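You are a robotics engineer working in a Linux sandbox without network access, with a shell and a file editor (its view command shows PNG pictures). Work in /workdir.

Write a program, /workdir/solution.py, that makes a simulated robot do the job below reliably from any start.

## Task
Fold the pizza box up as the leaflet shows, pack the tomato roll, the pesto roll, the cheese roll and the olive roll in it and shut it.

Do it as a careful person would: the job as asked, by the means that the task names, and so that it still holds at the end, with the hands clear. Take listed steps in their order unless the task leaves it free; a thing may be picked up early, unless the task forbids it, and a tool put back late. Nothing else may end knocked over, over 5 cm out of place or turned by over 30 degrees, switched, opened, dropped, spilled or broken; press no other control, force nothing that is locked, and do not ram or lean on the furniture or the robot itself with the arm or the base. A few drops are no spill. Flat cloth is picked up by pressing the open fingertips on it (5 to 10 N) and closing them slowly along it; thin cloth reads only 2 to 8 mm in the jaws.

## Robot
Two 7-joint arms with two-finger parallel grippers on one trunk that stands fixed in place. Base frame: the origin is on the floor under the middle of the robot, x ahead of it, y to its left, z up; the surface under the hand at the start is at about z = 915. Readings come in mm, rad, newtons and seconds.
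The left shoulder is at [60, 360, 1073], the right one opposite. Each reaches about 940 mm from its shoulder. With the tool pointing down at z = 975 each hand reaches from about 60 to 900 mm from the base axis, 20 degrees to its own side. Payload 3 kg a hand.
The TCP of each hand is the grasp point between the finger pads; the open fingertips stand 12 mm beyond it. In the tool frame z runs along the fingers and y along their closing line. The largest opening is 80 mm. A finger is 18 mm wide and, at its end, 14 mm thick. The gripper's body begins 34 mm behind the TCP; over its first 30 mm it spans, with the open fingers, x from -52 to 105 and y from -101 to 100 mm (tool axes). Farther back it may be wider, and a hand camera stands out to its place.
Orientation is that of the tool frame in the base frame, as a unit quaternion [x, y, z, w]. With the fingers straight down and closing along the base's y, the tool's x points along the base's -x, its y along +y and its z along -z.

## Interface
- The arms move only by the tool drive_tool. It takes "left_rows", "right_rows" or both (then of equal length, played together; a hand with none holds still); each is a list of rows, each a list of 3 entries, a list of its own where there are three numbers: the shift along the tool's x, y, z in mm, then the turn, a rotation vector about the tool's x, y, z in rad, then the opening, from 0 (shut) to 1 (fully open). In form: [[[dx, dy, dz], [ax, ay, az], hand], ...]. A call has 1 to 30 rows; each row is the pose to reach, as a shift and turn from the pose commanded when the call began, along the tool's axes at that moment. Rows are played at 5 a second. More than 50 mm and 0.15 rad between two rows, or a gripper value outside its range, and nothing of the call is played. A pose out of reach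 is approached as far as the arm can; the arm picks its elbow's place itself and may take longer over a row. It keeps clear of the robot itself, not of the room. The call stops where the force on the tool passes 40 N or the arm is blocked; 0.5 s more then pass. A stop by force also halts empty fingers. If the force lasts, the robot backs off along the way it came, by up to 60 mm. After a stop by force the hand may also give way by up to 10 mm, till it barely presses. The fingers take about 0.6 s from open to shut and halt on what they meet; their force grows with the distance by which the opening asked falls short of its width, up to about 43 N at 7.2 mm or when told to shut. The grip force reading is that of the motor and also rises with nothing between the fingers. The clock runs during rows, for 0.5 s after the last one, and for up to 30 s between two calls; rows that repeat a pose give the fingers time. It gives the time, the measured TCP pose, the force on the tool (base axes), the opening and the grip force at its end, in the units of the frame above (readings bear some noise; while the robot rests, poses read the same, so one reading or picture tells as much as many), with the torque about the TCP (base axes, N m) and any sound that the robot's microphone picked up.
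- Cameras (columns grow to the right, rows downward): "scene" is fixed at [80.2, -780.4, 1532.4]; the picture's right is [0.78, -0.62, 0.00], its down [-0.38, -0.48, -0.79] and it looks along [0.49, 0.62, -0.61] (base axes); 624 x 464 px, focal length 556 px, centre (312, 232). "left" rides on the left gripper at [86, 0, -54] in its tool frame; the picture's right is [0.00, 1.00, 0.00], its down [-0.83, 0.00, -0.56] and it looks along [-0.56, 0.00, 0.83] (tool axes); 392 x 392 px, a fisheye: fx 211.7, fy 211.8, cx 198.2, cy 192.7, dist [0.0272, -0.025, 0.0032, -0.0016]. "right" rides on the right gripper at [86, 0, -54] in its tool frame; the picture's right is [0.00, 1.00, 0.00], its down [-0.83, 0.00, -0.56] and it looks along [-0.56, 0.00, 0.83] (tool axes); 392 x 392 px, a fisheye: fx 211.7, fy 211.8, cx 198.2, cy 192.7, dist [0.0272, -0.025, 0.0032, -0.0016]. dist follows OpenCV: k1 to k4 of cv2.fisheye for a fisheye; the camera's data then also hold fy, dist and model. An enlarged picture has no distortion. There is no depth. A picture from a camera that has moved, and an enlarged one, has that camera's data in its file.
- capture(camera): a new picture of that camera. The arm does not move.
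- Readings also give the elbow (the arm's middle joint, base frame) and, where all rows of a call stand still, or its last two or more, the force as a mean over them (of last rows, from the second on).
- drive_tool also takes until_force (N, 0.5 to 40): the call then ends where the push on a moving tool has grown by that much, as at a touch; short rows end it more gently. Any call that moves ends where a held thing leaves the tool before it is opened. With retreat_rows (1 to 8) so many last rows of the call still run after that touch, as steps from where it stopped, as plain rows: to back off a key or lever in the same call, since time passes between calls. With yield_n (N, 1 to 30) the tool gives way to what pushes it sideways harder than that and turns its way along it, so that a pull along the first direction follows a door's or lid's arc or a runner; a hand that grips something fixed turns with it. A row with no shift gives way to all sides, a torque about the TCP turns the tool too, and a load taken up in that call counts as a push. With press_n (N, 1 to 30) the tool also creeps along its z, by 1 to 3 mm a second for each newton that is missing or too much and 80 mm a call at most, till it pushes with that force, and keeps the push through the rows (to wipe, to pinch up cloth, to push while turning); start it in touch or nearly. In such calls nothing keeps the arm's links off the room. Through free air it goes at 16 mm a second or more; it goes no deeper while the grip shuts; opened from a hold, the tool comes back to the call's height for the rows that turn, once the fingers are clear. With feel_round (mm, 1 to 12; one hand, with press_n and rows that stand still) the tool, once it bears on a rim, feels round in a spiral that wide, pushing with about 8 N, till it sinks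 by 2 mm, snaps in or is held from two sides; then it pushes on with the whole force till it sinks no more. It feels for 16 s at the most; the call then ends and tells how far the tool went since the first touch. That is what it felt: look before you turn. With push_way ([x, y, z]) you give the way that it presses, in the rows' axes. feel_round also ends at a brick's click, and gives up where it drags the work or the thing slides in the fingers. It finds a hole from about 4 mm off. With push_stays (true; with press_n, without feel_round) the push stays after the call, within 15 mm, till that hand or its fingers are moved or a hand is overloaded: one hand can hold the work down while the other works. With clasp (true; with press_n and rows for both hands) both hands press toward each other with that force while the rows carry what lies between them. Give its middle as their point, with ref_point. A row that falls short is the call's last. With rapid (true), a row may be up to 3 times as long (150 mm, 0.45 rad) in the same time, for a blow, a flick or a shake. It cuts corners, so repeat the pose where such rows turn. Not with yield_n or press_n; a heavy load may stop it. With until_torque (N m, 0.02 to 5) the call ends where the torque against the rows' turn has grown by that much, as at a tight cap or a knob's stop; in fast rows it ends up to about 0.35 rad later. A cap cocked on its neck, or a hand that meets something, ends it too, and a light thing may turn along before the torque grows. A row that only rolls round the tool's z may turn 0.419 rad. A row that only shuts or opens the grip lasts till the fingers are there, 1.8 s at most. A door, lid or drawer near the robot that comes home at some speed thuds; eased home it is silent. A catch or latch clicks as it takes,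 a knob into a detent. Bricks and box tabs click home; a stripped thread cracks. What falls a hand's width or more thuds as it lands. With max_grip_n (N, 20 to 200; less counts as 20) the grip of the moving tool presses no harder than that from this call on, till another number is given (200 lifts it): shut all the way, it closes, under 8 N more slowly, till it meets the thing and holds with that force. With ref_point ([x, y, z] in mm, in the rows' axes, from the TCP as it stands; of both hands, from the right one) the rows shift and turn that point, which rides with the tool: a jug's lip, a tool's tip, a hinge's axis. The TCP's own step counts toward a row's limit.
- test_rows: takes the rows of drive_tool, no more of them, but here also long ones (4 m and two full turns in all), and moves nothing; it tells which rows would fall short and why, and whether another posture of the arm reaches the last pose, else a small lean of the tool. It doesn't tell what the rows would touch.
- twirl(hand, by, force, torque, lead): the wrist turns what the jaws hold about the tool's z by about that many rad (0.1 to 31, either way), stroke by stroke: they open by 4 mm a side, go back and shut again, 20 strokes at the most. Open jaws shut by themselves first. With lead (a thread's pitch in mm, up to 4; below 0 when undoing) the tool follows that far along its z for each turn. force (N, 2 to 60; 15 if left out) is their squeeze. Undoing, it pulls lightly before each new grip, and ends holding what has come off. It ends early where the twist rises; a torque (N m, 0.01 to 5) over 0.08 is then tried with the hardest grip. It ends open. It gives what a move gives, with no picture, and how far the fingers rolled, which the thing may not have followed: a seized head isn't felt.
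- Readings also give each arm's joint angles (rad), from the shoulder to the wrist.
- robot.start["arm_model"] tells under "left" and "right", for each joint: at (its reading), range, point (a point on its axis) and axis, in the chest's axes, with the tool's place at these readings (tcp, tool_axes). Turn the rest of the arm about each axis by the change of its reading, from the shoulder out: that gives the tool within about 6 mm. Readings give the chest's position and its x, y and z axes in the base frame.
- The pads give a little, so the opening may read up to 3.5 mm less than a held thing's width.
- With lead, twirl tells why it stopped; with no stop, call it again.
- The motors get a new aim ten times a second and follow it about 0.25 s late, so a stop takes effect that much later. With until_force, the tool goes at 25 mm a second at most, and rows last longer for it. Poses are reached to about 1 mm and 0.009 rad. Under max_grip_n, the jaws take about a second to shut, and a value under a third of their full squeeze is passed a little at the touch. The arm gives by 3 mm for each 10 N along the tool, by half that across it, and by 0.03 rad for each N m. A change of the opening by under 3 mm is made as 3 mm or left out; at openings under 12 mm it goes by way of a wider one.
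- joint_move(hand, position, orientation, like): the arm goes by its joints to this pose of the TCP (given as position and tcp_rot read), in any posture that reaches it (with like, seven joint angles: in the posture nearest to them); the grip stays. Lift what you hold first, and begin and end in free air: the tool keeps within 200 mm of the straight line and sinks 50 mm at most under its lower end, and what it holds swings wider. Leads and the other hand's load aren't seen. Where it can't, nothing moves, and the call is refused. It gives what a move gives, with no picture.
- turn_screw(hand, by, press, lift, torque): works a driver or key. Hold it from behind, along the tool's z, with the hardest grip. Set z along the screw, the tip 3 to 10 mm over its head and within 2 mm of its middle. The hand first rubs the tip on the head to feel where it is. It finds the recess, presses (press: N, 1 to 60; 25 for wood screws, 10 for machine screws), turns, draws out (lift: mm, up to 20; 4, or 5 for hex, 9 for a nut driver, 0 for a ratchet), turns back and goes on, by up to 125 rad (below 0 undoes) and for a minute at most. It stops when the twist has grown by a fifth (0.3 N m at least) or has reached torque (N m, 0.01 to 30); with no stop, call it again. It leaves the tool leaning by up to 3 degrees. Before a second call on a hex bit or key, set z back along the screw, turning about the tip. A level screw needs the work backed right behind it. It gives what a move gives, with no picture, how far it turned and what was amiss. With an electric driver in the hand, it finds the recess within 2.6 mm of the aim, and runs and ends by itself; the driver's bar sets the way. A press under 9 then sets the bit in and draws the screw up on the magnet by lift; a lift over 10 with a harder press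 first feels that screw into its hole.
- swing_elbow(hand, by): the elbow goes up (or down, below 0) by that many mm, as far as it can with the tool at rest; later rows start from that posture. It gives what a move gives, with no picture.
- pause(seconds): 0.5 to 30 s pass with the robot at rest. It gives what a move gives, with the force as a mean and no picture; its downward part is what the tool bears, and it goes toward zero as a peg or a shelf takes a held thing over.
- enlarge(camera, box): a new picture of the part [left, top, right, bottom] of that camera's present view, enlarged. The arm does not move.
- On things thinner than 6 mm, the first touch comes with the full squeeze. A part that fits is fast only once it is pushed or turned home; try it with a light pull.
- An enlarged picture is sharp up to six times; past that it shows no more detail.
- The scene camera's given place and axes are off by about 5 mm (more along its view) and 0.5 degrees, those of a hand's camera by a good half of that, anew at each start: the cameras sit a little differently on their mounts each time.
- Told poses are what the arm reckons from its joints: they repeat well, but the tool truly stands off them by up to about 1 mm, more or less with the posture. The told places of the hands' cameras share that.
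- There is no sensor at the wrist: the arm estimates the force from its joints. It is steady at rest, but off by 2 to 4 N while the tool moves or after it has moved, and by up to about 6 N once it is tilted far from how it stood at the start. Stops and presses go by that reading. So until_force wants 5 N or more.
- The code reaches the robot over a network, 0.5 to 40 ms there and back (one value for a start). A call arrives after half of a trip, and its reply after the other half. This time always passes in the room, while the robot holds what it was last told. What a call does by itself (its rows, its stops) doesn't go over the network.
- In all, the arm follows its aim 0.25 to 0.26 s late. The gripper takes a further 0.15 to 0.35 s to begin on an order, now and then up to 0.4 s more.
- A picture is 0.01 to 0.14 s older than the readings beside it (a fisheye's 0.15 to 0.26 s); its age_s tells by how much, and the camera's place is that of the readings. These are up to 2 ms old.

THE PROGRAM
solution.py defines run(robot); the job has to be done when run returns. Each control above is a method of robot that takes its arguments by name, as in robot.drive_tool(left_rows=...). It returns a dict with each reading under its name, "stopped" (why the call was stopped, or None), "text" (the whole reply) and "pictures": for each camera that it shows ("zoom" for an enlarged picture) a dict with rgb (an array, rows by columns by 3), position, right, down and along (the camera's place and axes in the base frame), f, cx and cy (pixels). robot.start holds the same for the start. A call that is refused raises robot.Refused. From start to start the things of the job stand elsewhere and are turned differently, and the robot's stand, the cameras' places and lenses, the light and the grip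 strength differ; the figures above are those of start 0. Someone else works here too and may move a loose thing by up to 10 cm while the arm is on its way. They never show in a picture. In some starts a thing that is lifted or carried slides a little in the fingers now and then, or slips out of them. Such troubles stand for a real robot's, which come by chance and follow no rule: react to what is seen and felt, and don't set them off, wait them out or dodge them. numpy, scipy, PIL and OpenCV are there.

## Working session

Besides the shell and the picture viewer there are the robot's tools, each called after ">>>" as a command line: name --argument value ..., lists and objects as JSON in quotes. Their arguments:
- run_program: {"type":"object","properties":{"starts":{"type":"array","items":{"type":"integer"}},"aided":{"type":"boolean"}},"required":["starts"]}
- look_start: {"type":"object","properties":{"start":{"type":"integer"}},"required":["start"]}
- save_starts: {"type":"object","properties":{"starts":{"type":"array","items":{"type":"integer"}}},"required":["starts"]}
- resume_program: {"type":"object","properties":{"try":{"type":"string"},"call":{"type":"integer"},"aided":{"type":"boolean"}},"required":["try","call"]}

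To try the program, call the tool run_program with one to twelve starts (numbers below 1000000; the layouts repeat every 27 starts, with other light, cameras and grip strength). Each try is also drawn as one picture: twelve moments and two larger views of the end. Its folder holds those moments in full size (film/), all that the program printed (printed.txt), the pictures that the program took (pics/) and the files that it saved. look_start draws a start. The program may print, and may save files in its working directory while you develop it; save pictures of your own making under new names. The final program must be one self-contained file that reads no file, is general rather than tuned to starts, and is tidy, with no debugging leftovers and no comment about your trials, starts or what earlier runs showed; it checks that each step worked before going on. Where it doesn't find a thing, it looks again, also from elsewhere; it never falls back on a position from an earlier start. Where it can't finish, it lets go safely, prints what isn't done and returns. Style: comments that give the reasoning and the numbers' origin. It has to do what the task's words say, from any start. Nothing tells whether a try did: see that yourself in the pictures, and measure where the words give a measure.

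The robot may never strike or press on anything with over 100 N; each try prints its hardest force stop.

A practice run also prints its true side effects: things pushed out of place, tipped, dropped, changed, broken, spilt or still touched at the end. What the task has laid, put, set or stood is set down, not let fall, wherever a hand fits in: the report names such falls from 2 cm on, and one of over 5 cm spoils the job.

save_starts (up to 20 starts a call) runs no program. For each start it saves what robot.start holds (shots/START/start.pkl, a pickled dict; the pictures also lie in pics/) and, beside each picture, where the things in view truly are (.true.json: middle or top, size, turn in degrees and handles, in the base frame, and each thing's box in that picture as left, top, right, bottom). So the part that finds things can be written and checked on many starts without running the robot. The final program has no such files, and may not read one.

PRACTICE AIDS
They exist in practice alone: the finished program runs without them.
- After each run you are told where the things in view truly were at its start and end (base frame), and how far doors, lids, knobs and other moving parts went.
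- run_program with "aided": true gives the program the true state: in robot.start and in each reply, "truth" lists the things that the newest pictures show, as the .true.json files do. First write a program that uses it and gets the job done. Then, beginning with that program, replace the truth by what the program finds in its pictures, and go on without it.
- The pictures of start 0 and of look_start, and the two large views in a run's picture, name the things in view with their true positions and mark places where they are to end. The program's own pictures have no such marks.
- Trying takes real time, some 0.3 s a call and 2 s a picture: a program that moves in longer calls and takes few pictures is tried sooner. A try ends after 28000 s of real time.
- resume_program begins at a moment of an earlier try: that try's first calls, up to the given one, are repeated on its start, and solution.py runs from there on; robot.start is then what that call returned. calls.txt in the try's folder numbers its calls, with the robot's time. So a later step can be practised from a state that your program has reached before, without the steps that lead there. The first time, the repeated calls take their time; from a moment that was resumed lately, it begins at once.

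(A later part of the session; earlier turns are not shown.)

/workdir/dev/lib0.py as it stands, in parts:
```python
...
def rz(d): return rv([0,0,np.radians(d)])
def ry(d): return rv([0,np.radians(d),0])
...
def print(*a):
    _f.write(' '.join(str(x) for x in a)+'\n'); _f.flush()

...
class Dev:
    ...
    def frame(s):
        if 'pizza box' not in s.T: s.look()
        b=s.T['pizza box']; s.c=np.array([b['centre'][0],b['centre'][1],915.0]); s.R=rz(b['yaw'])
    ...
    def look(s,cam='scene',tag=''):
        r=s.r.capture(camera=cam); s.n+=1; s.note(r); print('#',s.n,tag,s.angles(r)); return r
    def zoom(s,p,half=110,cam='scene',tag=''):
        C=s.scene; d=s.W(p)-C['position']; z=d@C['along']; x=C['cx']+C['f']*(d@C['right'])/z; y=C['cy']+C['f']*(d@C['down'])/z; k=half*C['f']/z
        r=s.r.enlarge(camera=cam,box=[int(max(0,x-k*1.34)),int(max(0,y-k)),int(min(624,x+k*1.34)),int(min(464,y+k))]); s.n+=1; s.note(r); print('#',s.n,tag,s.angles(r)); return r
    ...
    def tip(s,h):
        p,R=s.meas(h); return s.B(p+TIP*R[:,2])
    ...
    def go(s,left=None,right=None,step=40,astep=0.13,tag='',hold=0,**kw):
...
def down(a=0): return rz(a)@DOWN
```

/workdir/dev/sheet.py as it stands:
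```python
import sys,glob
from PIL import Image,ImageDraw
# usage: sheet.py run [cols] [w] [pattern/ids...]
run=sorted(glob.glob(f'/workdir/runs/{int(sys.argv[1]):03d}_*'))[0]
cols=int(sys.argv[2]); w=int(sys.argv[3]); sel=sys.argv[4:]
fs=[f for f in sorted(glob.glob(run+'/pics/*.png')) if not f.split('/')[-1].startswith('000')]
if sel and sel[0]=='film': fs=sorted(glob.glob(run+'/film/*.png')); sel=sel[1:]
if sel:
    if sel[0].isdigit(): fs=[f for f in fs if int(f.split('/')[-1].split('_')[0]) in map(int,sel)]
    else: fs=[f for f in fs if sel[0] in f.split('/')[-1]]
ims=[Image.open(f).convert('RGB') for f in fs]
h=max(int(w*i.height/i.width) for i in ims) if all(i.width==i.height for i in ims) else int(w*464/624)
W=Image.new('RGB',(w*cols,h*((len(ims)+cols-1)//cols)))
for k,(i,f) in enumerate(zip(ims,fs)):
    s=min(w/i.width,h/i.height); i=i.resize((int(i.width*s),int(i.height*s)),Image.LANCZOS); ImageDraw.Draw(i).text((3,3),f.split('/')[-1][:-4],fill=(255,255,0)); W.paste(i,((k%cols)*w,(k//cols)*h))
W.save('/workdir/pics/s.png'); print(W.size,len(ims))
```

```bash
cd /workdir; cut -c1-320 runs/016_start0/log.txt; python3 dev/sheet.py 16 4 380 zoom
```

```text
# 1  t 2.9 R tip [-155.2   45.1    7.7] err [-0.3  0.1 -0.3] F [-0.9  0.6 -0.1] w 80.0 g 0.1  
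# 2  t 4.0 R tip [-154.6   45.2    0.6] err [0.3 0.2 0.1] F [0.3 0.9 1.1] w 80.0 g 0.0  
# 3  t 5.2 R tip [-143.3   45.1    0.5] err [-0.3  0.2  0. ] F [-0.8  0.2 -0.1] w 80.0 g 0.1  
# 4 drag t 8.7 R tip [-142.6   45.1    0.4] err [ 0.4  0.1 -0.1] F [-1.5  2.1 -0.3] w 80.0 g 0.1  
# 5  t 13.4 R tip [ 99.9 480.4 330.5] err [-0.1  0.4  0.5] F [-0.6  0.2  0. ] w 80.0 g 0.1  
# 6   | box [510.0, -207.0, 917.0] -180.0 tilt 0
# 7 pre t 18.5 L tip [160.2 -65.3   1.2] err [ 0.2 -0.3 -0.3] F [1.7 3.3 0.1] w 28.2 g 0.1  
# 8  t 19.8 L tip [109.8 -65.2   1.3] err [-0.2 -0.2 -0.2] F [2.3 2.1 0.1] w 28.2 g 0.1  
# 9 grip t 21.5 L tip [109.7 -65.2   1.6] err [-0.3 -0.2  0.1] F [1.9 1.8 1.2] w 2.6 g 43.0  
# 10   | box [510.0, -207.0, 917.0] -180.0 tilt 0
# 11 stand t 26.8 L tip [ 90.8 -64.5 243.5] err [-0.1  0.5  0.5] F [-0.7 -0.3  1.5] w 2.6 g 43.1  
# 12  R_side=12 back_wall=-1 L_side=2 | box [428.0, -208.0, 1048.0] 180.0 tilt 83
# 13 b40 t 28.8 L tip [ 86.7 -65.2 243. ] err [ 0.9 -0.2  9.4] F [ 0.1 -2.8 19.7] w 2.6 g 43.0  
# 14  R_side=19 back_wall=-1 L_side=4 | box [426.0, -207.0, 1048.0] 179.0 tilt 84
# 15 b95 t 31.7 L tip [ 55.1 -64.7 201.1] err [0.  0.3 1.3] F [ 0.1 -0.1  4.3] w 2.6 g 43.2  
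# 16  R_side=-2 back_wall=-1 L_side=94 | box [423.0, -207.0, 1010.0] 0.0 tilt 107
# 17 up t 34.5 L tip [ 56.7 -65.  202. ] err [ 0.1 -0.   0.4] F [-0.7  0.   0.1] w 2.6 g 42.9  
# 18  R_side=2 back_wall=-2 L_side=46 | box [533.0, -207.0, 1040.0] 180.0 tilt 43
# 19 down t 37.7 L tip [ 11.3 -65.5  22.6] err [-0.4 -0.5  0.7] F [1.1 0.4 5.7] w 2.6 g 42.9  
# 20  R_side=59 L_side=45 | box [598.0, -206.0, 916.0] -180.0 tilt 0
# 21 fold t 40.8 L tip [-10.1 -65.5  23.9] err [-0.1 -0.5  1.1] F [ 0.2 -2.   2.9] w 2.6 g 43.1  
# 22  R_side=114 L_side=45 | box [596.0, -207.0, 916.0] -180.0 tilt 0
# 23 back t 42.4 L tip [  0.  -65.   25.9] err [ 0.1 -0.   0.9] F [-3.2 -0.6  4.3] w 2.6 g 43.0  
# 24  t 44.1 L tip [  0.1 -65.1  25.2] err [ 0.1 -0.1  0.2] F [-1.8 -0.5  1. ] w 23.7 g 0.1  
# 25  t 45.2 L tip [ -0.4 -65.3 123.8] err [-0.4 -0.3  0.3] F [-1.8 -0.7 -0.4] w 23.7 g 0.0  
# 26  R_side=58 L_side=45 | box [608.0, -208.0, 916.0] 178.0 tilt 0
(1520, 564) 8
```

View /workdir/pics/s.png

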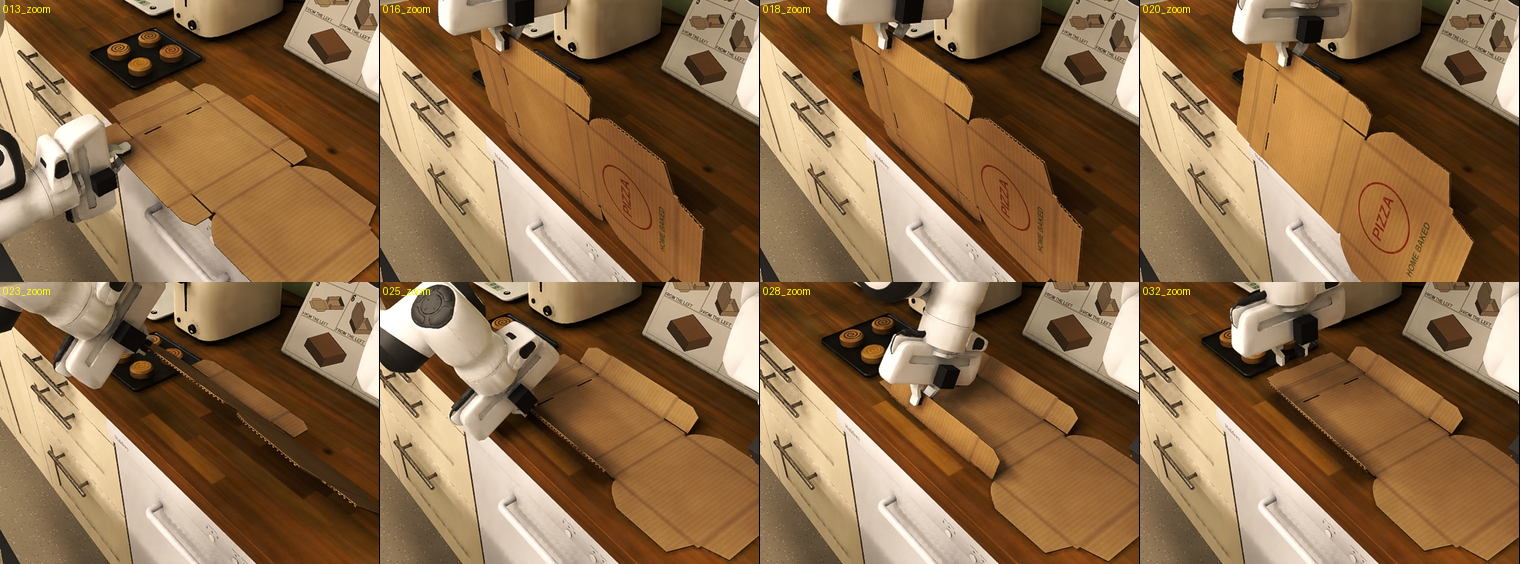

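```bash
cd /workdir
cut -c1-110 runs/016_start0/calls.txt | tail -16
cat > dev/e14.py <<'E'
def wall(N,th,op,v=-65,bite=25,a=-90,hgt=48.5):
    w=np.array([np.sin(np.radians(th)),np.cos(np.radians(th))]); p=np.array(N)+(hgt-bite)*w
    return ([p[0],v,p[1]],ry(th)@down(a),op)
def main(robot):
    d=Dev(robot); d.scene=d.look()['pictures']['scene']; d.frame()
    N=[86.5,1.5]
    d.go(left=[wall([86.5,60],30,.5),wall(N,30,.5)],step=20)
    d.go(left=[wall(N,30,0)],hold=3)
    d.go(left=[wall(N,t,0) for t in np.arange(25,-25.1,-5)],tag='fold',hold=2)
    d.look()
    for i in range(2):
        r=robot.pause(seconds=15); print(r['left_ft_force'],r['left_torque'])
    d.go(left=[wall(N,t,0) for t in np.arange(-20,10.1,5)],tag='back')
    d.go(left=[wall(N,10,.6)],hold=3)
    d.go(left=[wall([86.5,80],10,.6)])
    d.look(); d.frame()
    # hold the lid, press the near wall flat with shut fingers
    d.go(right=[([0,190,150],down(90),1),([0,190,10],down(90),1)])
    d.go(right=[([0,190,3-7],down(90),1)],step=4,hold=2)
    def push(a,r=36):
        f=np.radians(a); p=np.array([86.5+r*np.cos(f)+1.5*np.sin(f),1.5+r*np.sin(f)-1.5*np.cos(f)])
        return ([p[0]+9,-30,p[1]],down(0),0)
    d.go(left=[([150,-30,90],down(0),0),([135,-30,30],down(0),0)])
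    for A in((90,),(100,110,120,130),(140,150),(160,165,170),(175,180)):
        d.go(left=[push(a) for a in A],step=8,hold=2,tag=f'push {A[-1]}'); d.zoom([50,0,20],130)
    d.go(left=[push(a) for a in(160,140,120,100,80)],step=8); d.go(left=[([140,-30,30],down(0),0),([140,-30,130],down(0),0)])
    d.zoom([50,0,20],130)
    robot.pause(seconds=20)
    d.zoom([50,0,20],130)
E
cat dev/lib0.py dev/e14.py > solution.py
```

```text
11 26.8 s drive_tool
12 26.8 s enlarge
13 28.8 s drive_tool
14 28.8 s enlarge
15 31.7 s drive_tool
16 31.7 s enlarge
17 34.5 s drive_tool
18 34.5 s enlarge
19 37.7 s drive_tool
20 37.7 s enlarge
21 40.8 s drive_tool
22 40.8 s enlarge
23 42.4 s drive_tool
24 44.1 s drive_tool
25 45.2 s drive_tool
26 45.2 s enlarge
```

>>> resume_program --try "016_start0" --call 26 --aided true

```text
start 0: the program ran to its end; ended at 109 s after 27 calls; force stops 0; side effects: pizza box lid is still touched; picture: runs/017_start0/film.png
truly, at the start (base frame, mm): pizza box middle [628.0, -220.0, 916.0], turned 174.0 degrees; tomato roll middle [637.0, 67.0, 929.0], turned -88.0 degrees; pizza box inside top [627.0, -221.0, 918.0], turned 174.0 degrees; pesto roll middle [634.0, 151.0, 929.0], turned -18.0 degrees; cheese roll middle [553.0, 64.0, 929.0], turned 52.0 degrees; olive roll middle [550.0, 147.0, 929.0], turned 122.0 degrees; pizza box right back ear middle [505.0, -322.0, 916.0], turned to 0.0 degrees (shut 90.0, open 0.0); pizza box right side middle [518.0, -207.0, 916.0], turned to 0.0 degrees (shut 90.0, open 0.0); pizza box back wall middle [615.0, -335.0, 916.0], turned to -0.0 degrees (shut 90.0, open 0.0); pizza box right lid wing middle [502.0, -437.0, 916.0], turned to 0.0 degrees (shut 90.0, open 0.0); pizza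 box lid middle [603.0, -444.0, 916.0], turned to 0.0 degrees (shut 90.0, open 0.0); pizza box right front ear middle [531.0, -91.0, 916.0], turned to -0.0 degrees (shut 90.0, open 0.0); pizza box left back ear middle [725.0, -346.0, 916.0], turned to 0.0 degrees (shut 90.0, open 0.0); pizza box front wall middle [640.0, -104.0, 916.0], turned to -0.0 degrees (shut 90.0, open 0.0); pizza box left side middle [738.0, -232.0, 916.0], turned to 0.0 degrees (shut 90.0, open 0.0); kitchen scale tare button middle [726.0, 277.0, 934.0], slid to -0.0 (shut 0.0, open 2.0)
truly, at the end (base frame, mm): pizza box middle [611.0, -209.0, 917.0], turned 177.0 degrees; tomato roll middle [637.0, 67.0, 929.0], turned -88.0 degrees; pizza box inside top [611.0, -211.0, 918.0], turned 177.0 degrees; pesto roll middle [634.0, 151.0, 929.0], turned -18.0 degrees; cheese roll middle [553.0, 64.0, 929.0], turned 52.0 degrees; olive roll middle [550.0, 147.0, 929.0], turned 122.0 degrees; pizza box lid middle [600.0, -435.0, 916.0], turned to 0.1 degrees (shut 90.0, open 0.0); pizza box back wall middle [606.0, -325.0, 916.0], turned to -0.1 degrees (shut 90.0, open 0.0); pizza box right side middle [522.0, -205.0, 941.0], turned to 83.6 degrees (shut 90.0, open 0.0); pizza box right lid wing middle [500.0, -434.0, 917.0], turned to 0.1 degrees (shut 90.0, open 0.0); pizza box left lid wing middle [701.0, -443.0, 917.0], turned to 1.3 degrees (shut 90.0, open 0.0); pizza box right back ear middle [512.0, -319.0, 940.0], turned to -10.9 degrees (shut 90.0, open 0.0); pizza box left back ear middle [709.0, -330.0, 933.0], turned to 0.1 degrees (shut 90.0, open 0.0); pizza box right front ear middle [523.0, -88.0, 940.0], turned to -10.7 degrees (shut 90.0, open 0.0); pizza box lid flap middle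 [595.0, -541.0, 916.0], turned to 0.0 degrees (shut 90.0, open 0.0); pizza box front wall middle [617.0, -94.0, 917.0], turned to 0.0 degrees (shut 90.0, open 0.0)
truly, parts that move: pizza box right back ear turns from 90 (shut) to 0 (open) degrees: 0 at the start, -27.5 to 0 on the way, -10.9 at the end; pizza box right side turns from 90 (shut) to 0 (open) degrees: 0 at the start, -1.8 to 149.1 on the way, 83.6 at the end; pizza box back wall turns from 90 (shut) to 0 (open) degrees: -0 at the start, -1.7 to -0 on the way, -0.1 at the end; pizza box right lid wing turns from 90 (shut) to 0 (open) degrees: 0 at the start, 0 to 0.1 on the way, 0.1 at the end; pizza box lid turns from 90 (shut) to 0 (open) degrees: 0 at the start, 0 to 0.2 on the way, 0.1 at the end; pizza box right front ear turns from 90 (shut) to 0 (open) degrees: -0 at the start, -27.3 to -0 on the way, -10.7 at the end; pizza box left back ear turns from 90 (shut) to 0 (open) degrees: 0 at the start, 0 to 0.1 on the way, 0.1 at the end; pizza box front wall turns from 90 (shut) to 0 (open) degrees: -0 at the start, -0 to 0.5 on the way, 0 at the end
```

```bash
cd /workdir; cut -c1-320 runs/017_*/log.txt; python3 dev/sheet.py 17 4 380 zoom
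```

```text
# 1  R_side=58 L_side=45 | box [608.0, -208.0, 916.0] 178.0 tilt 0
# 2  t 47.4 L tip [ 97.8 -64.8  21.9] err [-0.4  0.3  0.1] F [0.2 0.  2.2] w 39.7 g 0.0  
# 3  t 49.1 L tip [ 98.1 -65.3  22. ] err [-0.1 -0.2  0.2] F [-0.5  0.7  0.4] w 2.6 g 42.5  
# 4 fold t 52.2 L tip [ 77.  -65.6  22.9] err [ 0.4 -0.5  0.1] F [-0.2 -1.3 -0.2] w 2.6 g 42.8  
# 5  R_side=114 L_side=45 | box [607.0, -208.0, 917.0] 178.0 tilt 0
[0.6, 0.7, -0.7] [-0.1, -0.03, -0.09]
[0.3, 0.3, -0.7] [-0.06, -0.11, -0.12]
# 6 back t 85.2 L tip [ 90.4 -66.   24.9] err [-0.2 -1.   0.2] F [-2.3 -0.1  1.6] w 2.6 g 42.9  
# 7  t 87.1 L tip [ 90.8 -65.5  24.8] err [ 0.3 -0.5  0.1] F [-1.9 -0.4  1.2] w 47.7 g 0.1  
# 8  t 88.0 L tip [ 90.9 -65.3 103.3] err [ 0.4 -0.3  0.1] F [-0.7  0.2 -1.2] w 47.7 g 0.0  
# 9  R_side=67 L_side=45 | box [607.0, -208.0, 917.0] 178.0 tilt 0
# 10  t 91.7 R tip [  0.4 189.6  10.2] err [ 0.4 -0.4  0.2] F [-0.5  0.7 -0.5] w 80.0 g 0.1  
# 11  t 93.5 R tip [  0.4 189.5   2.9] err [ 0.4 -0.5  6.9] F [ 4.9  0.9 15.4] w 80.0 g 0.1  
# 12  t 97.0 L tip [135.1 -30.3  31. ] err [ 0.1 -0.3  1. ] F [-1.6 -2.2  2.4] w 0.0 g 33.1  
# 13 push 90 t 98.9 L tip [ 97.8 -30.8  37.8] err [ 0.8 -0.8  0.3] F [2.6 0.5 2.2] w 0.0 g 33.5  
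# 14  R_side=88 L_lid_wing=1 | box [607.0, -208.0, 916.0] 178.0 tilt 0
# 15 push 130 t 100.6 L tip [ 74.1 -30.5  31.8] err [ 0.6 -0.4  1.8] F [ 3.6 -0.9  3.2] w 0.0 g 33.1  
# 16  R_side=124 L_lid_wing=1 | box [609.0, -208.0, 916.0] 178.0 tilt 0
# 17 push 150 t 102.0 L tip [ 65.8 -29.9  26. ] err [0.8 0.1 5.2] F [ 6.9 -3.9 12.2] w 0.0 g 33.6  
# 18  R_side=139 R_front_ear=-5 R_back_ear=-5 L_lid_wing=1 | box [610.0, -209.0, 916.0] 178.0 tilt 0
# 19 push 170 t 103.5 L tip [ 61.9 -29.9  22.9] err [ 1.7  0.  13.7] F [10.3 -6.8 26.3] w 0.0 g 32.9  
# 20  R_side=145 R_front_ear=-17 R_back_ear=-17 L_lid_wing=1 | box [611.0, -209.0, 916.0] 177.0 tilt 0
# 21 push 180 t 104.9 L tip [ 60.4 -29.6  20.8] err [ 1.1  0.4 17.8] F [ 8.  -8.3 33.2] w 0.0 g 33.1  
# 22  R_side=149 R_front_ear=-27 R_back_ear=-28 L_lid_wing=1 | box [611.0, -209.0, 916.0] 177.0 tilt 0
# 23  t 107.4 L tip [103.5 -30.5  36.9] err [ 0.3 -0.5  0.2] F [-3.4 -0.7  1.1] w 0.0 g 33.1  
# 24  t 108.5 L tip [140.2 -30.8  92. ] err [0. 0. 0.] F [-1.  -0.3 -0.2] w 0.0 g 33.4  ['left hand out of reach, approached as far as the arm can: row 3 (row 3: the arm would meet the other arm; short by 4.0 mm and 0.0 rad)']
# 25  R_side=84 L_lid_wing=1 R_back_ear=-11 R_front_ear=-11 | box [611.0, -209.0, 917.0] 177.0 tilt 0
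(1520, 564) 6
```

View /workdir/pics/s.png

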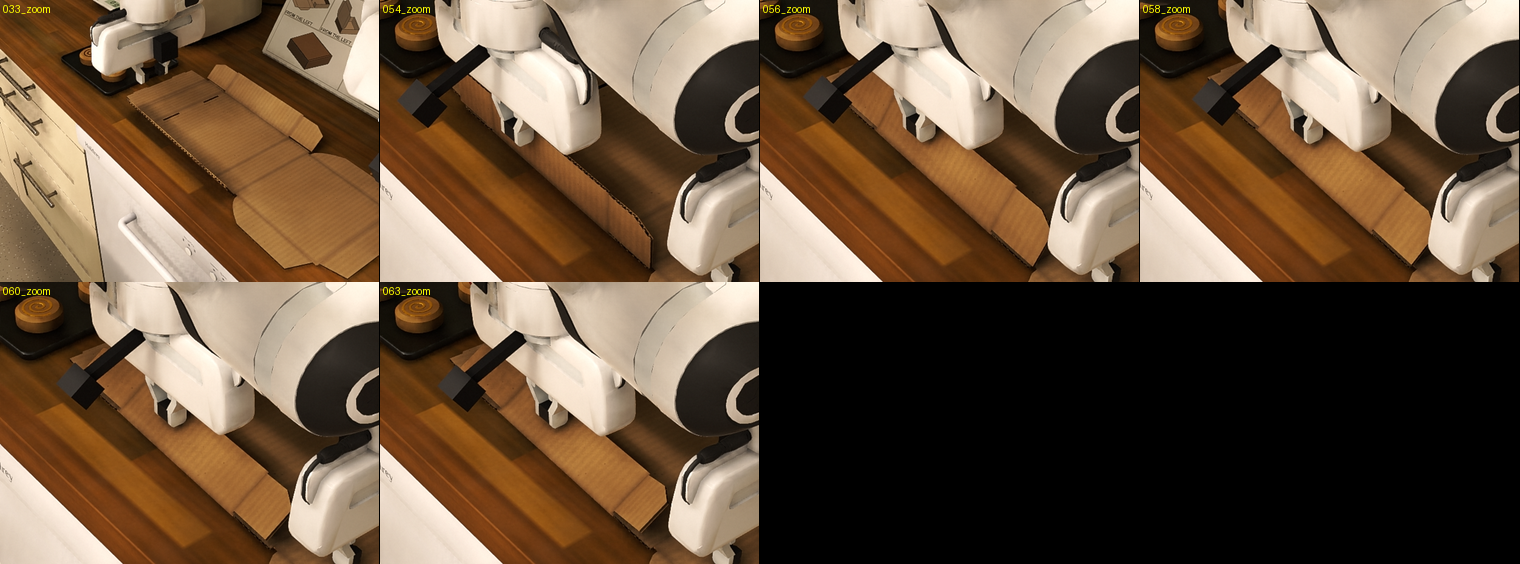

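```bash
cd /workdir; cat > dev/e15.py <<'E'
def far(th,op,dz=0,v=20,bite=22):
    w=np.array([-np.sin(np.radians(th)),np.cos(np.radians(th))]); p=np.array([-86.5,1.5+dz])+(48.5-bite)*w
    return ([p[0],v,p[1]],ry(-th)@down(90),op)
def main(robot):
    d=Dev(robot); d.scene=d.look()['pictures']['scene']; d.frame()
    d.go(left=[([100,-400,250],down(-45),1)])
    d.go(right=[far(20,.7,150),far(20,.7,60)])
    th=20
    for T in(0,5,10,30,60,120):
        d.go(right=[far(th,.7)],step=20)
        d.go(right=[far(th,0)],hold=3)
        d.go(right=[far(t,0) for t in np.arange(th-5,-30.1,-5)],tag='fold',hold=1)
        t=T
        while t>0: robot.pause(seconds=min(t,30)); t-=30
        d.zoom([-50,0,20],100)
        th=20 if T<20 else 10
        d.go(right=[far(t,0) for t in np.arange(-20,th+.1,10)],tag='back')
        d.go(right=[far(th,.7)],hold=3)
        d.go(right=[far(th,.7,50)])
        d.zoom([-50,0,20],100,tag=f'HELD {T}'); d.frame()
    for i in range(3):
        robot.pause(seconds=30); d.zoom([-50,0,20],100,tag=f'REST')
E
cat dev/lib0.py dev/e15.py > solution.py
```

```text
(no output)
```

>>> resume_program --try "016_start0" --call 26 --aided true

```text
start 0: the program ran to its end; ended at 439 s after 66 calls; force stops 0; side effects: none; picture: runs/018_start0/film.png
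truly, at the start (base frame, mm): pizza box middle [628.0, -220.0, 916.0], turned 174.0 degrees; tomato roll middle [637.0, 67.0, 929.0], turned -88.0 degrees; pizza box inside top [627.0, -221.0, 918.0], turned 174.0 degrees; pesto roll middle [634.0, 151.0, 929.0], turned -18.0 degrees; cheese roll middle [553.0, 64.0, 929.0], turned 52.0 degrees; olive roll middle [550.0, 147.0, 929.0], turned 122.0 degrees; pizza box right back ear middle [505.0, -322.0, 916.0], turned to 0.0 degrees (shut 90.0, open 0.0); pizza box right side middle [518.0, -207.0, 916.0], turned to 0.0 degrees (shut 90.0, open 0.0); pizza box back wall middle [615.0, -335.0, 916.0], turned to -0.0 degrees (shut 90.0, open 0.0); pizza box right lid wing middle [502.0, -437.0, 916.0], turned to 0.0 degrees (shut 90.0, open 0.0); pizza box lid middle [603.0, -444.0, 916.0], turned to 0.0 degrees (shut 90.0, open 0.0); pizza box right front ear middle [531.0, -91.0, 916.0], turned to -0.0 degrees (shut 90.0, open 0.0); pizza box left back ear middle [725.0, -346.0, 916.0], turned to 0.0 degrees (shut 90.0, open 0.0); pizza box front wall middle [640.0, -104.0, 916.0], turned to -0.0 degrees (shut 90.0, open 0.0); pizza box left side middle [738.0, -232.0, 916.0], turned to 0.0 degrees (shut 90.0, open 0.0); kitchen scale tare button middle [726.0, 277.0, 934.0], slid to -0.0 (shut 0.0, open 2.0)
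truly, at the end (base frame, mm): pizza box middle [582.0, -208.0, 916.0], turned 178.0 degrees; tomato roll middle [637.0, 67.0, 929.0], turned -88.0 degrees; pizza box inside top [582.0, -210.0, 918.0], turned 178.0 degrees; pesto roll middle [634.0, 151.0, 929.0], turned -18.0 degrees; cheese roll middle [553.0, 64.0, 929.0], turned 52.0 degrees; olive roll middle [550.0, 147.0, 929.0], turned 122.0 degrees; pizza box left side middle [677.0, -211.0, 939.0], turned to 70.5 degrees (shut 90.0, open 0.0); pizza box left back ear middle [673.0, -326.0, 939.0], turned to 0.1 degrees (shut 90.0, open 0.0); pizza box left front ear middle [681.0, -94.0, 939.0], turned to 0.0 degrees (shut 90.0, open 0.0); pizza box back wall middle [579.0, -324.0, 917.0], turned to 0.0 degrees (shut 90.0, open 0.0); pizza box front wall middle [586.0, -92.0, 917.0], turned to 0.0 degrees (shut 90.0, open 0.0); pizza box right side middle [483.0, -205.0, 937.0], turned to 56.7 degrees (shut 90.0, open 0.0); pizza box wall top middle [587.0, -65.0, 917.0], turned to -0.0 degrees (shut 90.0, open 0.0); pizza box right back ear middle [479.0, -320.0, 937.0], turned to 0.0 degrees (shut 90.0, open 0.0); pizza box left lid wing middle [676.0, -441.0, 917.0], turned to 1.0 degrees (shut 90.0, open 0.0); pizza box inner wall middle [588.0, -38.0, 917.0], turned to -0.0 degrees (shut 90.0, open 0.0)
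truly, parts that move: pizza box right back ear turns from 90 (shut) to 0 (open) degrees: 0 at the start, 0 to 0 on the way, 0 at the end; pizza box right side turns from 90 (shut) to 0 (open) degrees: 0 at the start, 0 to 58 on the way, 56.7 at the end; pizza box back wall turns from 90 (shut) to 0 (open) degrees: -0 at the start, -0.2 to 0.2 on the way, 0 at the end; pizza box right lid wing turns from 90 (shut) to 0 (open) degrees: 0 at the start, 0 to 0 on the way, 0 at the end; pizza box lid turns from 90 (shut) to 0 (open) degrees: 0 at the start, 0 to 0 on the way, 0 at the end; pizza box right front ear turns from 90 (shut) to 0 (open) degrees: -0 at the start, -0 to -0 on the way, 0 at the end; pizza box left back ear turns from 90 (shut) to 0 (open) degrees: 0 at the start, 0 to 0.1 on the way, 0.1 at the end; pizza box front wall turns from 90 (shut) to 0 (open) degrees: -0 at the start, -0 to 0.3 on the way, 0 at the end
```

```bash
cd /workdir; grep -v " tip " runs/018_*/log.txt | cut -c1-200; grep fold runs/018_*/log.txt | cut -c1-150
```

```text
# 1  R_side=58 L_side=45 | box [608.0, -208.0, 916.0] 178.0 tilt 0
# 7  L_side=82 R_side=58 L_lid_wing=1 | box [586.0, -208.0, 916.0] 178.0 tilt 0
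# 11 HELD 0 L_side=46 L_lid_wing=1 R_side=58 | box [589.0, -208.0, 916.0] 178.0 tilt 0
# 15  L_side=120 R_side=57 | box [594.0, -206.0, 916.0] 178.0 tilt 0
# 19 HELD 5 L_side=69 R_side=57 L_lid_wing=1 | box [588.0, -207.0, 917.0] 178.0 tilt 0
# 23  L_side=119 R_side=57 L_lid_wing=1 | box [587.0, -206.0, 917.0] 178.0 tilt 0
# 27 HELD 10 L_side=70 R_side=57 L_lid_wing=1 | box [587.0, -208.0, 917.0] 178.0 tilt 0
# 31  L_side=119 R_side=57 L_lid_wing=1 | box [586.0, -207.0, 917.0] 178.0 tilt 0
# 35 HELD 30 L_side=70 R_side=57 L_lid_wing=1 | box [586.0, -208.0, 917.0] 178.0 tilt 0
# 39  L_side=120 R_side=57 L_lid_wing=1 | box [585.0, -207.0, 916.0] 178.0 tilt 0
# 43 HELD 60 L_side=70 R_side=57 L_lid_wing=1 | box [584.0, -208.0, 916.0] 178.0 tilt 0
# 47  L_side=120 R_side=57 L_lid_wing=1 | box [583.0, -208.0, 916.0] 178.0 tilt 0
# 51 HELD 120 L_side=70 R_side=57 L_lid_wing=1 | box [582.0, -208.0, 916.0] 178.0 tilt 0
# 52 REST L_side=70 R_side=57 L_lid_wing=1 | box [582.0, -208.0, 916.0] 178.0 tilt 0
# 53 REST L_side=70 R_side=57 L_lid_wing=1 | box [582.0, -208.0, 916.0] 178.0 tilt 0
# 54 REST L_side=70 R_side=57 L_lid_wing=1 | box [582.0, -208.0, 916.0] 178.0 tilt 0
# 6 fold t 57.5 R tip [-72.6  19.3  41.6] err [ 0.7 -0.6 17.2] F [ 2.4  3.5 30.1] w 6.1 g 42.9  
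# 14 fold t 69.4 R tip [-72.   18.7  32.9] err [ 1.3 -1.3  8.5] F [ 3.8  0.  16.2] w 1.9 g 42.9  
# 22 fold t 86.7 R tip [-72.4  19.   24.7] err [ 0.8 -0.9  0.3] F [-1.1  0.4  0.9] w 2.6 g 43.2  
# 30 fold t 108.3 R tip [-72.5  18.9  24.8] err [ 0.8 -1.1  0.4] F [-1.9 -0.7  1. ] w 2.6 g 42.9  
# 38 fold t 149.1 R tip [-72.3  19.4  25.8] err [ 0.9 -0.6  1.4] F [-2.3  1.7  4. ] w 2.6 g 43.0  
# 46 fold t 220.7 R tip [-72.7  19.8  26. ] err [ 0.5 -0.2  1.6] F [-1.3  0.3  4.6] w 2.6 g 43.2  
```

```bash
cd /workdir
cat > dev/steps.py <<'E'
def wall(N,th,op,v=-65,bite=25,a=-90,hgt=48.5):
    w=np.array([np.sin(np.radians(th)),np.cos(np.radians(th))]); p=np.array(N)+(hgt-bite)*w
    return ([p[0],v,p[1]],ry(th)@down(a),op)
def stepA(d):
    D=down(0)
    d.go(right=[([-155,45,100],D,1),([-155,45,8],D)])
    d.go(right=[([-155,45,0.5],D)],step=3)
    d.go(right=[([-143,45,0.5],D)],step=4)
    d.c=np.array([435+76.5,-195,915.]); d.R=rz(180)
    d.go(right=[([-143,45,0.5],D)],step=8,tag='drag')
    d.go(right=[([-150,45,60],D),([-100,45,260],D),([100,480,330],D)])
    d.look(); d.frame(); ue=76.5
    d.go(left=[([200,-150,200],ry(45)@down(-90),.35),wall([86.5+50,1.5],90,.35)],tag='pre')
    d.go(left=[wall([86.5,1.5],90,.35)],step=15)
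    d.go(left=[wall([86.5,1.5],90,0)],hold=3,tag='grip')
    F=np.array([ue-22,1.5]); way=[]
    for ph in np.arange(10,80.1,10):
        f=np.radians(ph); uN=86.5+(F[0]+221.5*np.cos(np.radians(80))-86.5)*ph/80
        way.append(wall([uN,1.5+221.5*np.sin(f)],90-ph-40*(ph/80)**2,0))
    d.go(left=way,step=20,astep=.1,tag='stand')
    def buck(b,ph,bias):
        B=np.radians(b); L=np.sqrt(173**2+48.5**2+2*173*48.5*np.cos(B)); g=np.degrees(np.arcsin(48.5*np.sin(B)/L))
        return wall(F+L*np.array([np.cos(np.radians(ph)),np.sin(np.radians(ph))]),90-(ph+g)-bias,0)
    d.zoom([50,50,100],230)
    for b in(20,30,40):
        d.go(left=[buck(b,80,40-b*.3)],tag=f'b{b}',hold=1,step=2)
    d.go(left=[buck(b,80+(b-40)*8/55,28-(b-40)*.3) for b in np.arange(45,95.1,5)],tag='b95',hold=6)
    d.go(left=[buck(60,88,15),wall([60,225],0,0),wall([40,185],35,0)],tag='up',step=15)
    d.go(left=[wall([20,90],35,0),wall([0,2],20,0),wall([0,2],-10,0)],tag='down',step=15,hold=6)
    d.go(left=[wall([0,2],30,0)],tag='back')
    d.go(left=[wall([0,2],30,.3)],hold=3)
    d.go(left=[wall([0+50,90],30,.3),([0,-178,150],down(-90),1)])
    d.zoom([-50,50,50],230); d.frame()
def hold(d,h,v,a,u=0,sink=8):
    d.go(**{h:[([u,v,120],down(a),1),([u,v,12],down(a),1)]})
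    d.go(**{h:[([u,v,3-sink],down(a),1)]},step=5,hold=1,tag='hold')
def sidepush(s,a,v=30,r=36):
    f=np.radians(a); r=r if a>=90 else 48; p=np.array([86.5+r*np.cos(f)+1.5*np.sin(f),1.5+r*np.sin(f)-1.5*np.cos(f)])
    if a<90: p[1]-=12
    return ([s*(p[0]+9),v,p[1]],down(0),0)
def earpush(s,t,e,A,sig=81,r=38,z=26):
    f=np.radians(e); H=np.array([s*(86.5+32/np.tan(np.radians(sig))),t*88])
    dr=np.array([-s*np.sin(f),t*np.cos(f)]); n=np.array([s*np.cos(f),t*np.sin(f)])
    R=down(A); w=9*abs(n@R[:2,0])+15*abs(n@R[:2,1])+1.5
    p=H+r*dr+w*n
    return ([p[0],p[1],z],R,0)
def ear(d,h,s,t,A,top=138):
    p,R,_=earpush(s,t,0,A); p=np.array(p)+[s*14,0,0]
    d.go(**{h:[(p+[0,0,70],R,0),(p,R,0)]})
    d.go(**{h:[earpush(s,t,e,A) for e in np.linspace(0,top,12)]},hold=15,step=12,tag=f'ear {s} {t}')
    d.zoom([s*50,t*90,20],100)
    q=earpush(s,t,top-25,A)
    d.go(**{h:[q,earpush(s,t,top-50,A),earpush(s,t,top-65,A)]},step=15)
    p=np.array(earpush(s,t,top-65,A)[0]); d.go(**{h:[(p+[0,0,70],R,0)]})
def stepB(d):
    hold(d,'left',-178,-90)
    for s in(1,-1):
        d.go(right=[([s*140,30,130],down(0),0),([s*140,30,27],down(0),0)])
        d.go(right=[sidepush(s,a) for a in(55,65,75,85,95,105,115,125,132,138)],step=8,hold=15,tag=f'side {s}')
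        d.zoom([s*50,0,20],130)
        d.go(right=[sidepush(s,a) for a in(120,100,85,70)]+[([s*125,30,130],down(0),0)],step=15)
        d.zoom([s*50,0,20],130)
    for s in(-1,1): ear(d,'right',s,1,0)
    d.go(left=[([0,-178,100],down(-90),1)],right=[([0,210,120],down(90),1)])
    d.zoom([0,0,20],150); d.frame()
def stepC(d):
    hold(d,'right',210,90)
    for s in(-1,1): ear(d,'left',s,-1,0)
    d.go(right=[([0,210,120],down(90),1)])
    d.zoom([0,0,20],150); d.frame()
E
cat > dev/e16.py <<'E'
def main(robot):
    d=Dev(robot); d.scene=robot.start['pictures']['scene']
    stepA(d); stepB(d); stepC(d)
E
cat dev/lib0.py dev/steps.py dev/e16.py > solution.py
```

```text
(no output)
```

>>> run_program --starts '[0]' --aided true

```text
start 0: the program ran to its end; ended at 126 s after 59 calls; force stops 1, the hardest at 40 N; side effects: none; picture: runs/019_start0/film.png
truly, at the start (base frame, mm): pizza box middle [628.0, -220.0, 916.0], turned 174.0 degrees; tomato roll middle [637.0, 67.0, 929.0], turned -88.0 degrees; pizza box inside top [627.0, -221.0, 918.0], turned 174.0 degrees; pesto roll middle [634.0, 151.0, 929.0], turned -18.0 degrees; cheese roll middle [553.0, 64.0, 929.0], turned 52.0 degrees; olive roll middle [550.0, 147.0, 929.0], turned 122.0 degrees; pizza box right back ear middle [505.0, -322.0, 916.0], turned to 0.0 degrees (shut 90.0, open 0.0); pizza box right side middle [518.0, -207.0, 916.0], turned to 0.0 degrees (shut 90.0, open 0.0); pizza box back wall middle [615.0, -335.0, 916.0], turned to -0.0 degrees (shut 90.0, open 0.0); pizza box right lid wing middle [502.0, -437.0, 916.0], turned to 0.0 degrees (shut 90.0, open 0.0); pizza box lid middle [603.0, -444.0, 916.0], turned to 0.0 degrees (shut 90.0,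 open 0.0); pizza box right front ear middle [531.0, -91.0, 916.0], turned to -0.0 degrees (shut 90.0, open 0.0); pizza box left back ear middle [725.0, -346.0, 916.0], turned to 0.0 degrees (shut 90.0, open 0.0); pizza box front wall middle [640.0, -104.0, 916.0], turned to -0.0 degrees (shut 90.0, open 0.0); pizza box left side middle [738.0, -232.0, 916.0], turned to 0.0 degrees (shut 90.0, open 0.0); kitchen scale tare button middle [726.0, 277.0, 934.0], slid to -0.0 (shut 0.0, open 2.0)
truly, at the end (base frame, mm): pizza box middle [583.0, -156.0, 917.0], turned -175.0 degrees; tomato roll middle [633.0, 125.0, 929.0], turned -86.0 degrees; pizza box inside top [583.0, -158.0, 918.0], turned -175.0 degrees; pesto roll middle [628.0, 209.0, 929.0], turned -16.0 degrees; cheese roll middle [550.0, 120.0, 929.0], turned 54.0 degrees; olive roll middle [544.0, 203.0, 929.0], turned 124.0 degrees; pizza box right front ear middle [510.0, -67.0, 947.0], turned to 75.8 degrees (shut 90.0, open 0.0); pizza box front wall middle [573.0, -41.0, 917.0], turned to -0.0 degrees (shut 90.0, open 0.0); pizza box lid middle [603.0, -382.0, 916.0], turned to 0.0 degrees (shut 90.0, open 0.0); pizza box wall top middle [571.0, -14.0, 917.0], turned to 0.2 degrees (shut 90.0, open 0.0); pizza box inner wall middle [568.0, 13.0, 917.0], turned to 0.1 degrees (shut 90.0, open 0.0); pizza box right side middle [491.0, -164.0, 940.0], turned to 75.7 degrees (shut 90.0, open 0.0); pizza box left front ear middle [642.0, -55.0, 948.0], turned to 75.2 degrees (shut 90.0, open 0.0); pizza box back wall middle [594.0, -271.0, 917.0], turned to -0.0 degrees (shut 90.0, open 0.0); pizza box right lid wing middle [503.0, -394.0, 917.0], turned to 0.2 degrees (shut 90.0, open 0.0); pizza box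 left back ear middle [670.0, -258.0, 945.0], turned to 40.6 degrees (shut 90.0, open 0.0)
truly, parts that move: pizza box right back ear turns from 90 (shut) to 0 (open) degrees: 0 at the start, -2 to 1.4 on the way, 1.4 at the end; pizza box right side turns from 90 (shut) to 0 (open) degrees: 0 at the start, -0.1 to 134.1 on the way, 75.7 at the end; pizza box back wall turns from 90 (shut) to 0 (open) degrees: -0 at the start, -1.7 to 3.6 on the way, -0 at the end; pizza box right lid wing turns from 90 (shut) to 0 (open) degrees: 0 at the start, 0 to 0.2 on the way, 0.2 at the end; pizza box lid turns from 90 (shut) to 0 (open) degrees: 0 at the start, -0.2 to 0.8 on the way, 0 at the end; pizza box right front ear turns from 90 (shut) to 0 (open) degrees: -0 at the start, -1.3 to 135.7 on the way, 75.8 at the end; pizza box left back ear turns from 90 (shut) to 0 (open) degrees: 0 at the start, 0 to 64.8 on the way, 40.6 at the end; pizza box front wall turns from 90 (shut) to 0 (open) degrees: -0 at the start, -12.9 to 0.2 on the way, -0 at the end
```

```bash
cd /workdir; cat > dev/lg.sh <<'E'
#!/bin/bash
# show only tagged moves, pictures and trouble
grep -vE "^# [0-9]+  t [0-9.]+ [LR] tip.* g [0-9.]+  $" runs/$(printf %03d $1)_*/log.txt | cut -c1-${2:-260}
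E
chmod +x dev/lg.sh; dev/lg.sh 19; python3 dev/sheet.py 19 4 380 zoom
```

```text
# 4 drag t 8.5 R tip [-142.2   45.3    0.4] err [ 0.8  0.3 -0.1] F [-1.8  0.4  0.4] w 80.0 g 0.1  
# 6   | box [510.0, -206.0, 917.0] 180.0 tilt 0
# 7 pre t 18.9 L tip [159.4 -66.1   1.5] err [-0.6 -1.1  0. ] F [ 1.1  3.5 -0.3] w 28.2 g 0.1  
# 9 grip t 22.9 L tip [109.8 -64.6   1.8] err [-0.2  0.4  0.3] F [1.  2.9 0.7] w 2.6 g 43.2  
# 10 stand t 28.7 L tip [ 81.  -64.8 241.1] err [-0.2  0.1  1.1] F [-1.6  0.7  2.2] w 2.6 g 43.1  
# 11  R_side=36 back_wall=-1 L_side=3 | box [427.0, -206.0, 1048.0] -180.0 tilt 83
# 12 b20 t 29.7 L tip [ 81.2 -64.8 241.2] err [-0.2  0.1  3.2] F [-1.2 -1.4  7.4] w 2.6 g 43.0  
# 13 b30 t 30.8 L tip [ 81.9 -65.1 240.9] err [ 0.6 -0.1  5.4] F [-1.2 -0.  11.9] w 2.6 g 43.2  
# 14 b40 t 31.9 L tip [ 82.1 -65.  240.7] err [1.1 0.  8.9] F [-0.4 -3.5 20.9] w 2.6 g 43.6  
# 15 b95 t 35.8 L tip [ 50.9 -64.9 199.3] err [0.2 0.1 1.1] F [-1.4 -1.   2.9] w 2.6 g 42.7  
# 16 up t 38.6 L tip [ 53.2 -65.  204.5] err [-0.3 -0.   0.2] F [-0.6  1.3  0.5] w 2.6 g 42.7  
# 17 down t 44.0 L tip [ -3.9 -64.8  26.1] err [0.3 0.2 0.9] F [-0.4 -0.7  3.9] w 2.6 g 42.8  
# 18 back t 45.7 L tip [ 12.  -65.3  23.2] err [ 0.3 -0.3  0.9] F [-1.4 -1.4  2.4] w 2.6 g 43.3  
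# 21  R_side=51 L_side=48 | box [596.0, -206.0, 916.0] 180.0 tilt 0
# 23 hold t 52.9 L tip [   0.1 -178.1    3.3] err [ 0.1 -0.1  8.3] F [ 2.2 -5.9 17.6] w 80.0 g 0.1  
# 25 side 1 t 63.1 R tip [70.3 30.2 28.3] err [0.5 0.2 1.6] F [3.2 1.2 4.4] w 0.0 g 33.0  
# 26  R_side=132 L_side=48 | box [599.0, -206.0, 916.0] -179.0 tilt 0
# 28  R_side=74 L_side=48 | box [599.0, -206.0, 917.0] -179.0 tilt 0
# 30 side -1 t 74.9 R tip [-70.2  29.6  28.1] err [-0.4 -0.4  1.4] F [-3.3  1.5  4.3] w 0.0 g 33.2  
# 31  L_side=133 R_side=74 | box [594.0, -207.0, 916.0] 179.0 tilt 0
# 33  L_side=74 R_side=74 | box [594.0, -207.0, 917.0] 179.0 tilt 0
# 35 ear -1 1 t 82.2 R tip [-50.8  95.8  29.6] err [0. 0. 0.] F [-0.8  0.2  1.5] w 0.0 g 33.6 stopped in row 13 (left hand): the force on the tool passed its limit at 40 N (the reading ['stops so far: 1, the hardest at 40 N']
# 36  L_back_ear=65 L_side=90 L_lid_wing=1 | box [580.0, -185.0, 916.0] 178.0 tilt 0
# 37  t 83.5 R tip [-61.1 117.3  25. ] err [-0.5  0.5 -1. ] F [ 0.3  0.4 -0.3] w 0.0 g 33.8  ['stops so far: 1, the hardest at 40 N']
# 38  t 84.5 R tip [-60.4 117.4  94.5] err [ 0.2  0.6 -1.5] F [ 0.1  1.3 -0.6] w 0.0 g 33.7  ['stops so far: 1, the hardest at 40 N']
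# 39  t 86.4 R tip [117.5 126.7  31.4] err [1.4 0.7 5.4] F [ 7.1  4.3 17.9] w 0.0 g 33.3  ['stops so far: 1, the hardest at 40 N']
# 40 ear 1 1 t 92.5 R tip [51.2 72.6 29.1] err [-1.4  0.6  3.1] F [-1.9  1.4 10. ] w 0.0 g 32.7  ['stops so far: 1, the hardest at 40 N']
# 41  R_back_ear=1 back_wall=-1 R_front_ear=-1 lid=1 R_side=134 | box [592.0, -126.0, 917.0] -176.0 tilt 0
# 42  t 94.0 R tip [ 60.8 117.   24.6] err [ 0.2  0.2 -1.4] F [-0.2 -0.4  0.7] w 0.0 g 33.0  ['stops so far: 1, the hardest at 40 N']
# 43  t 94.9 R tip [ 61.2 117.2  94.9] err [ 0.6  0.4 -1.1] F [-0.4  0.8 -1. ] w 0.0 g 33.5  ['stops so far: 1, the hardest at 40 N']
# 44  t 98.0 L tip [  -0.3 -179.1  108.2] err [-0.3 -1.1  8.2] F [-2.5 -1.2  0.6] w 80.0 g 0.0 R tip [  0.3 210.7 119.2] err [ 0.3  0.7 -0.8] F [-0.2 -0.9 -0.4] w 80.0 g 0.1  ['stops so far: 1, the hardest at 40 N']
# 45  R_front_ear=-1 L_side=74 L_lid_wing=1 | box [582.0, -156.0, 917.0] -175.0 tilt 0
# 46  t 99.6 R tip [  0.4 210.3  10.8] err [ 0.4  0.4 -1.2] F [0.  0.2 0.4] w 80.0 g 0.1  ['stops so far: 1, the hardest at 40 N']
# 47 hold t 101.1 R tip [  0.2 210.5   3. ] err [0.2 0.5 8. ] F [ 6.5  1.1 19.7] w 80.0 g 0.1  ['stops so far: 1, the hardest at 40 N']
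# 48  t 104.6 L tip [-116.  -126.3   35.8] err [ 0.  -0.3  9.8] F [-0.9 -1.4  1.5] w 0.0 g 33.2  ['stops so far: 1, the hardest at 40 N']
# 49 ear -1 -1 t 111.5 L tip [-53.  -73.4  34.5] err [-0.4 -1.4  8.5] F [ 0.2 -1.9  1. ] w 0.0 g 33.3  ['stops so far: 1, the hardest at 40 N']
# 50  L_front_ear=133 L_side=75 L_lid_wing=1 | box [582.0, -156.0, 916.0] -175.0 tilt 0
# 51  t 113.0 L tip [ -61.3 -117.8   34.7] err [-0.7 -1.   8.7] F [-0.9  0.6  1. ] w 0.0 g 33.6  ['stops so far: 1, the hardest at 40 N']
# 52  t 114.0 L tip [ -61.9 -118.3  105. ] err [-1.3 -1.5  9. ] F [-0.3  0.3 -1.1] w 0.0 g 33.0  ['stops so far: 1, the hardest at 40 N']
# 53  t 116.0 L tip [ 115.7 -128.6   34.1] err [-0.3 -2.6  8.1] F [-1.2 -0.6  0. ] w 0.0 g 33.3  ['stops so far: 1, the hardest at 40 N']
# 54 ear 1 -1 t 122.1 L tip [ 51.9 -73.9  34.2] err [-0.7 -1.9  8.2] F [-1.3 -3.4  0.1] w 0.0 g 33.4  ['stops so far: 1, the hardest at 40 N']
# 55  R_front_ear=136 R_side=80 L_lid_wing=1 | box [583.0, -156.0, 916.0] -175.0 tilt 0
# 56  t 123.7 L tip [  59.  -118.6   34.6] err [-1.6 -1.8  8.6] F [-3.  1.  1.] w 0.0 g 33.1  ['stops so far: 1, the hardest at 40 N']
# 57  t 124.6 L tip [  59.9 -118.8  104. ] err [-0.8 -2.   8. ] F [-1.8 -1.  -1.3] w 0.0 g 33.1  ['stops so far: 1, the hardest at 40 N']
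# 58  t 125.9 R tip [  0.6 210.5 118. ] err [ 0.7  0.5 -2. ] F [-0.3  1.4  0.4] w 80.0 g 0.0  ['stops so far: 1, the hardest at 40 N']
# 59  R_front_ear=76 R_side=76 L_front_ear=75 L_back_ear=41 | box [583.0, -156.0, 917.0] -175.0 tilt 0
(1520, 846) 12
```

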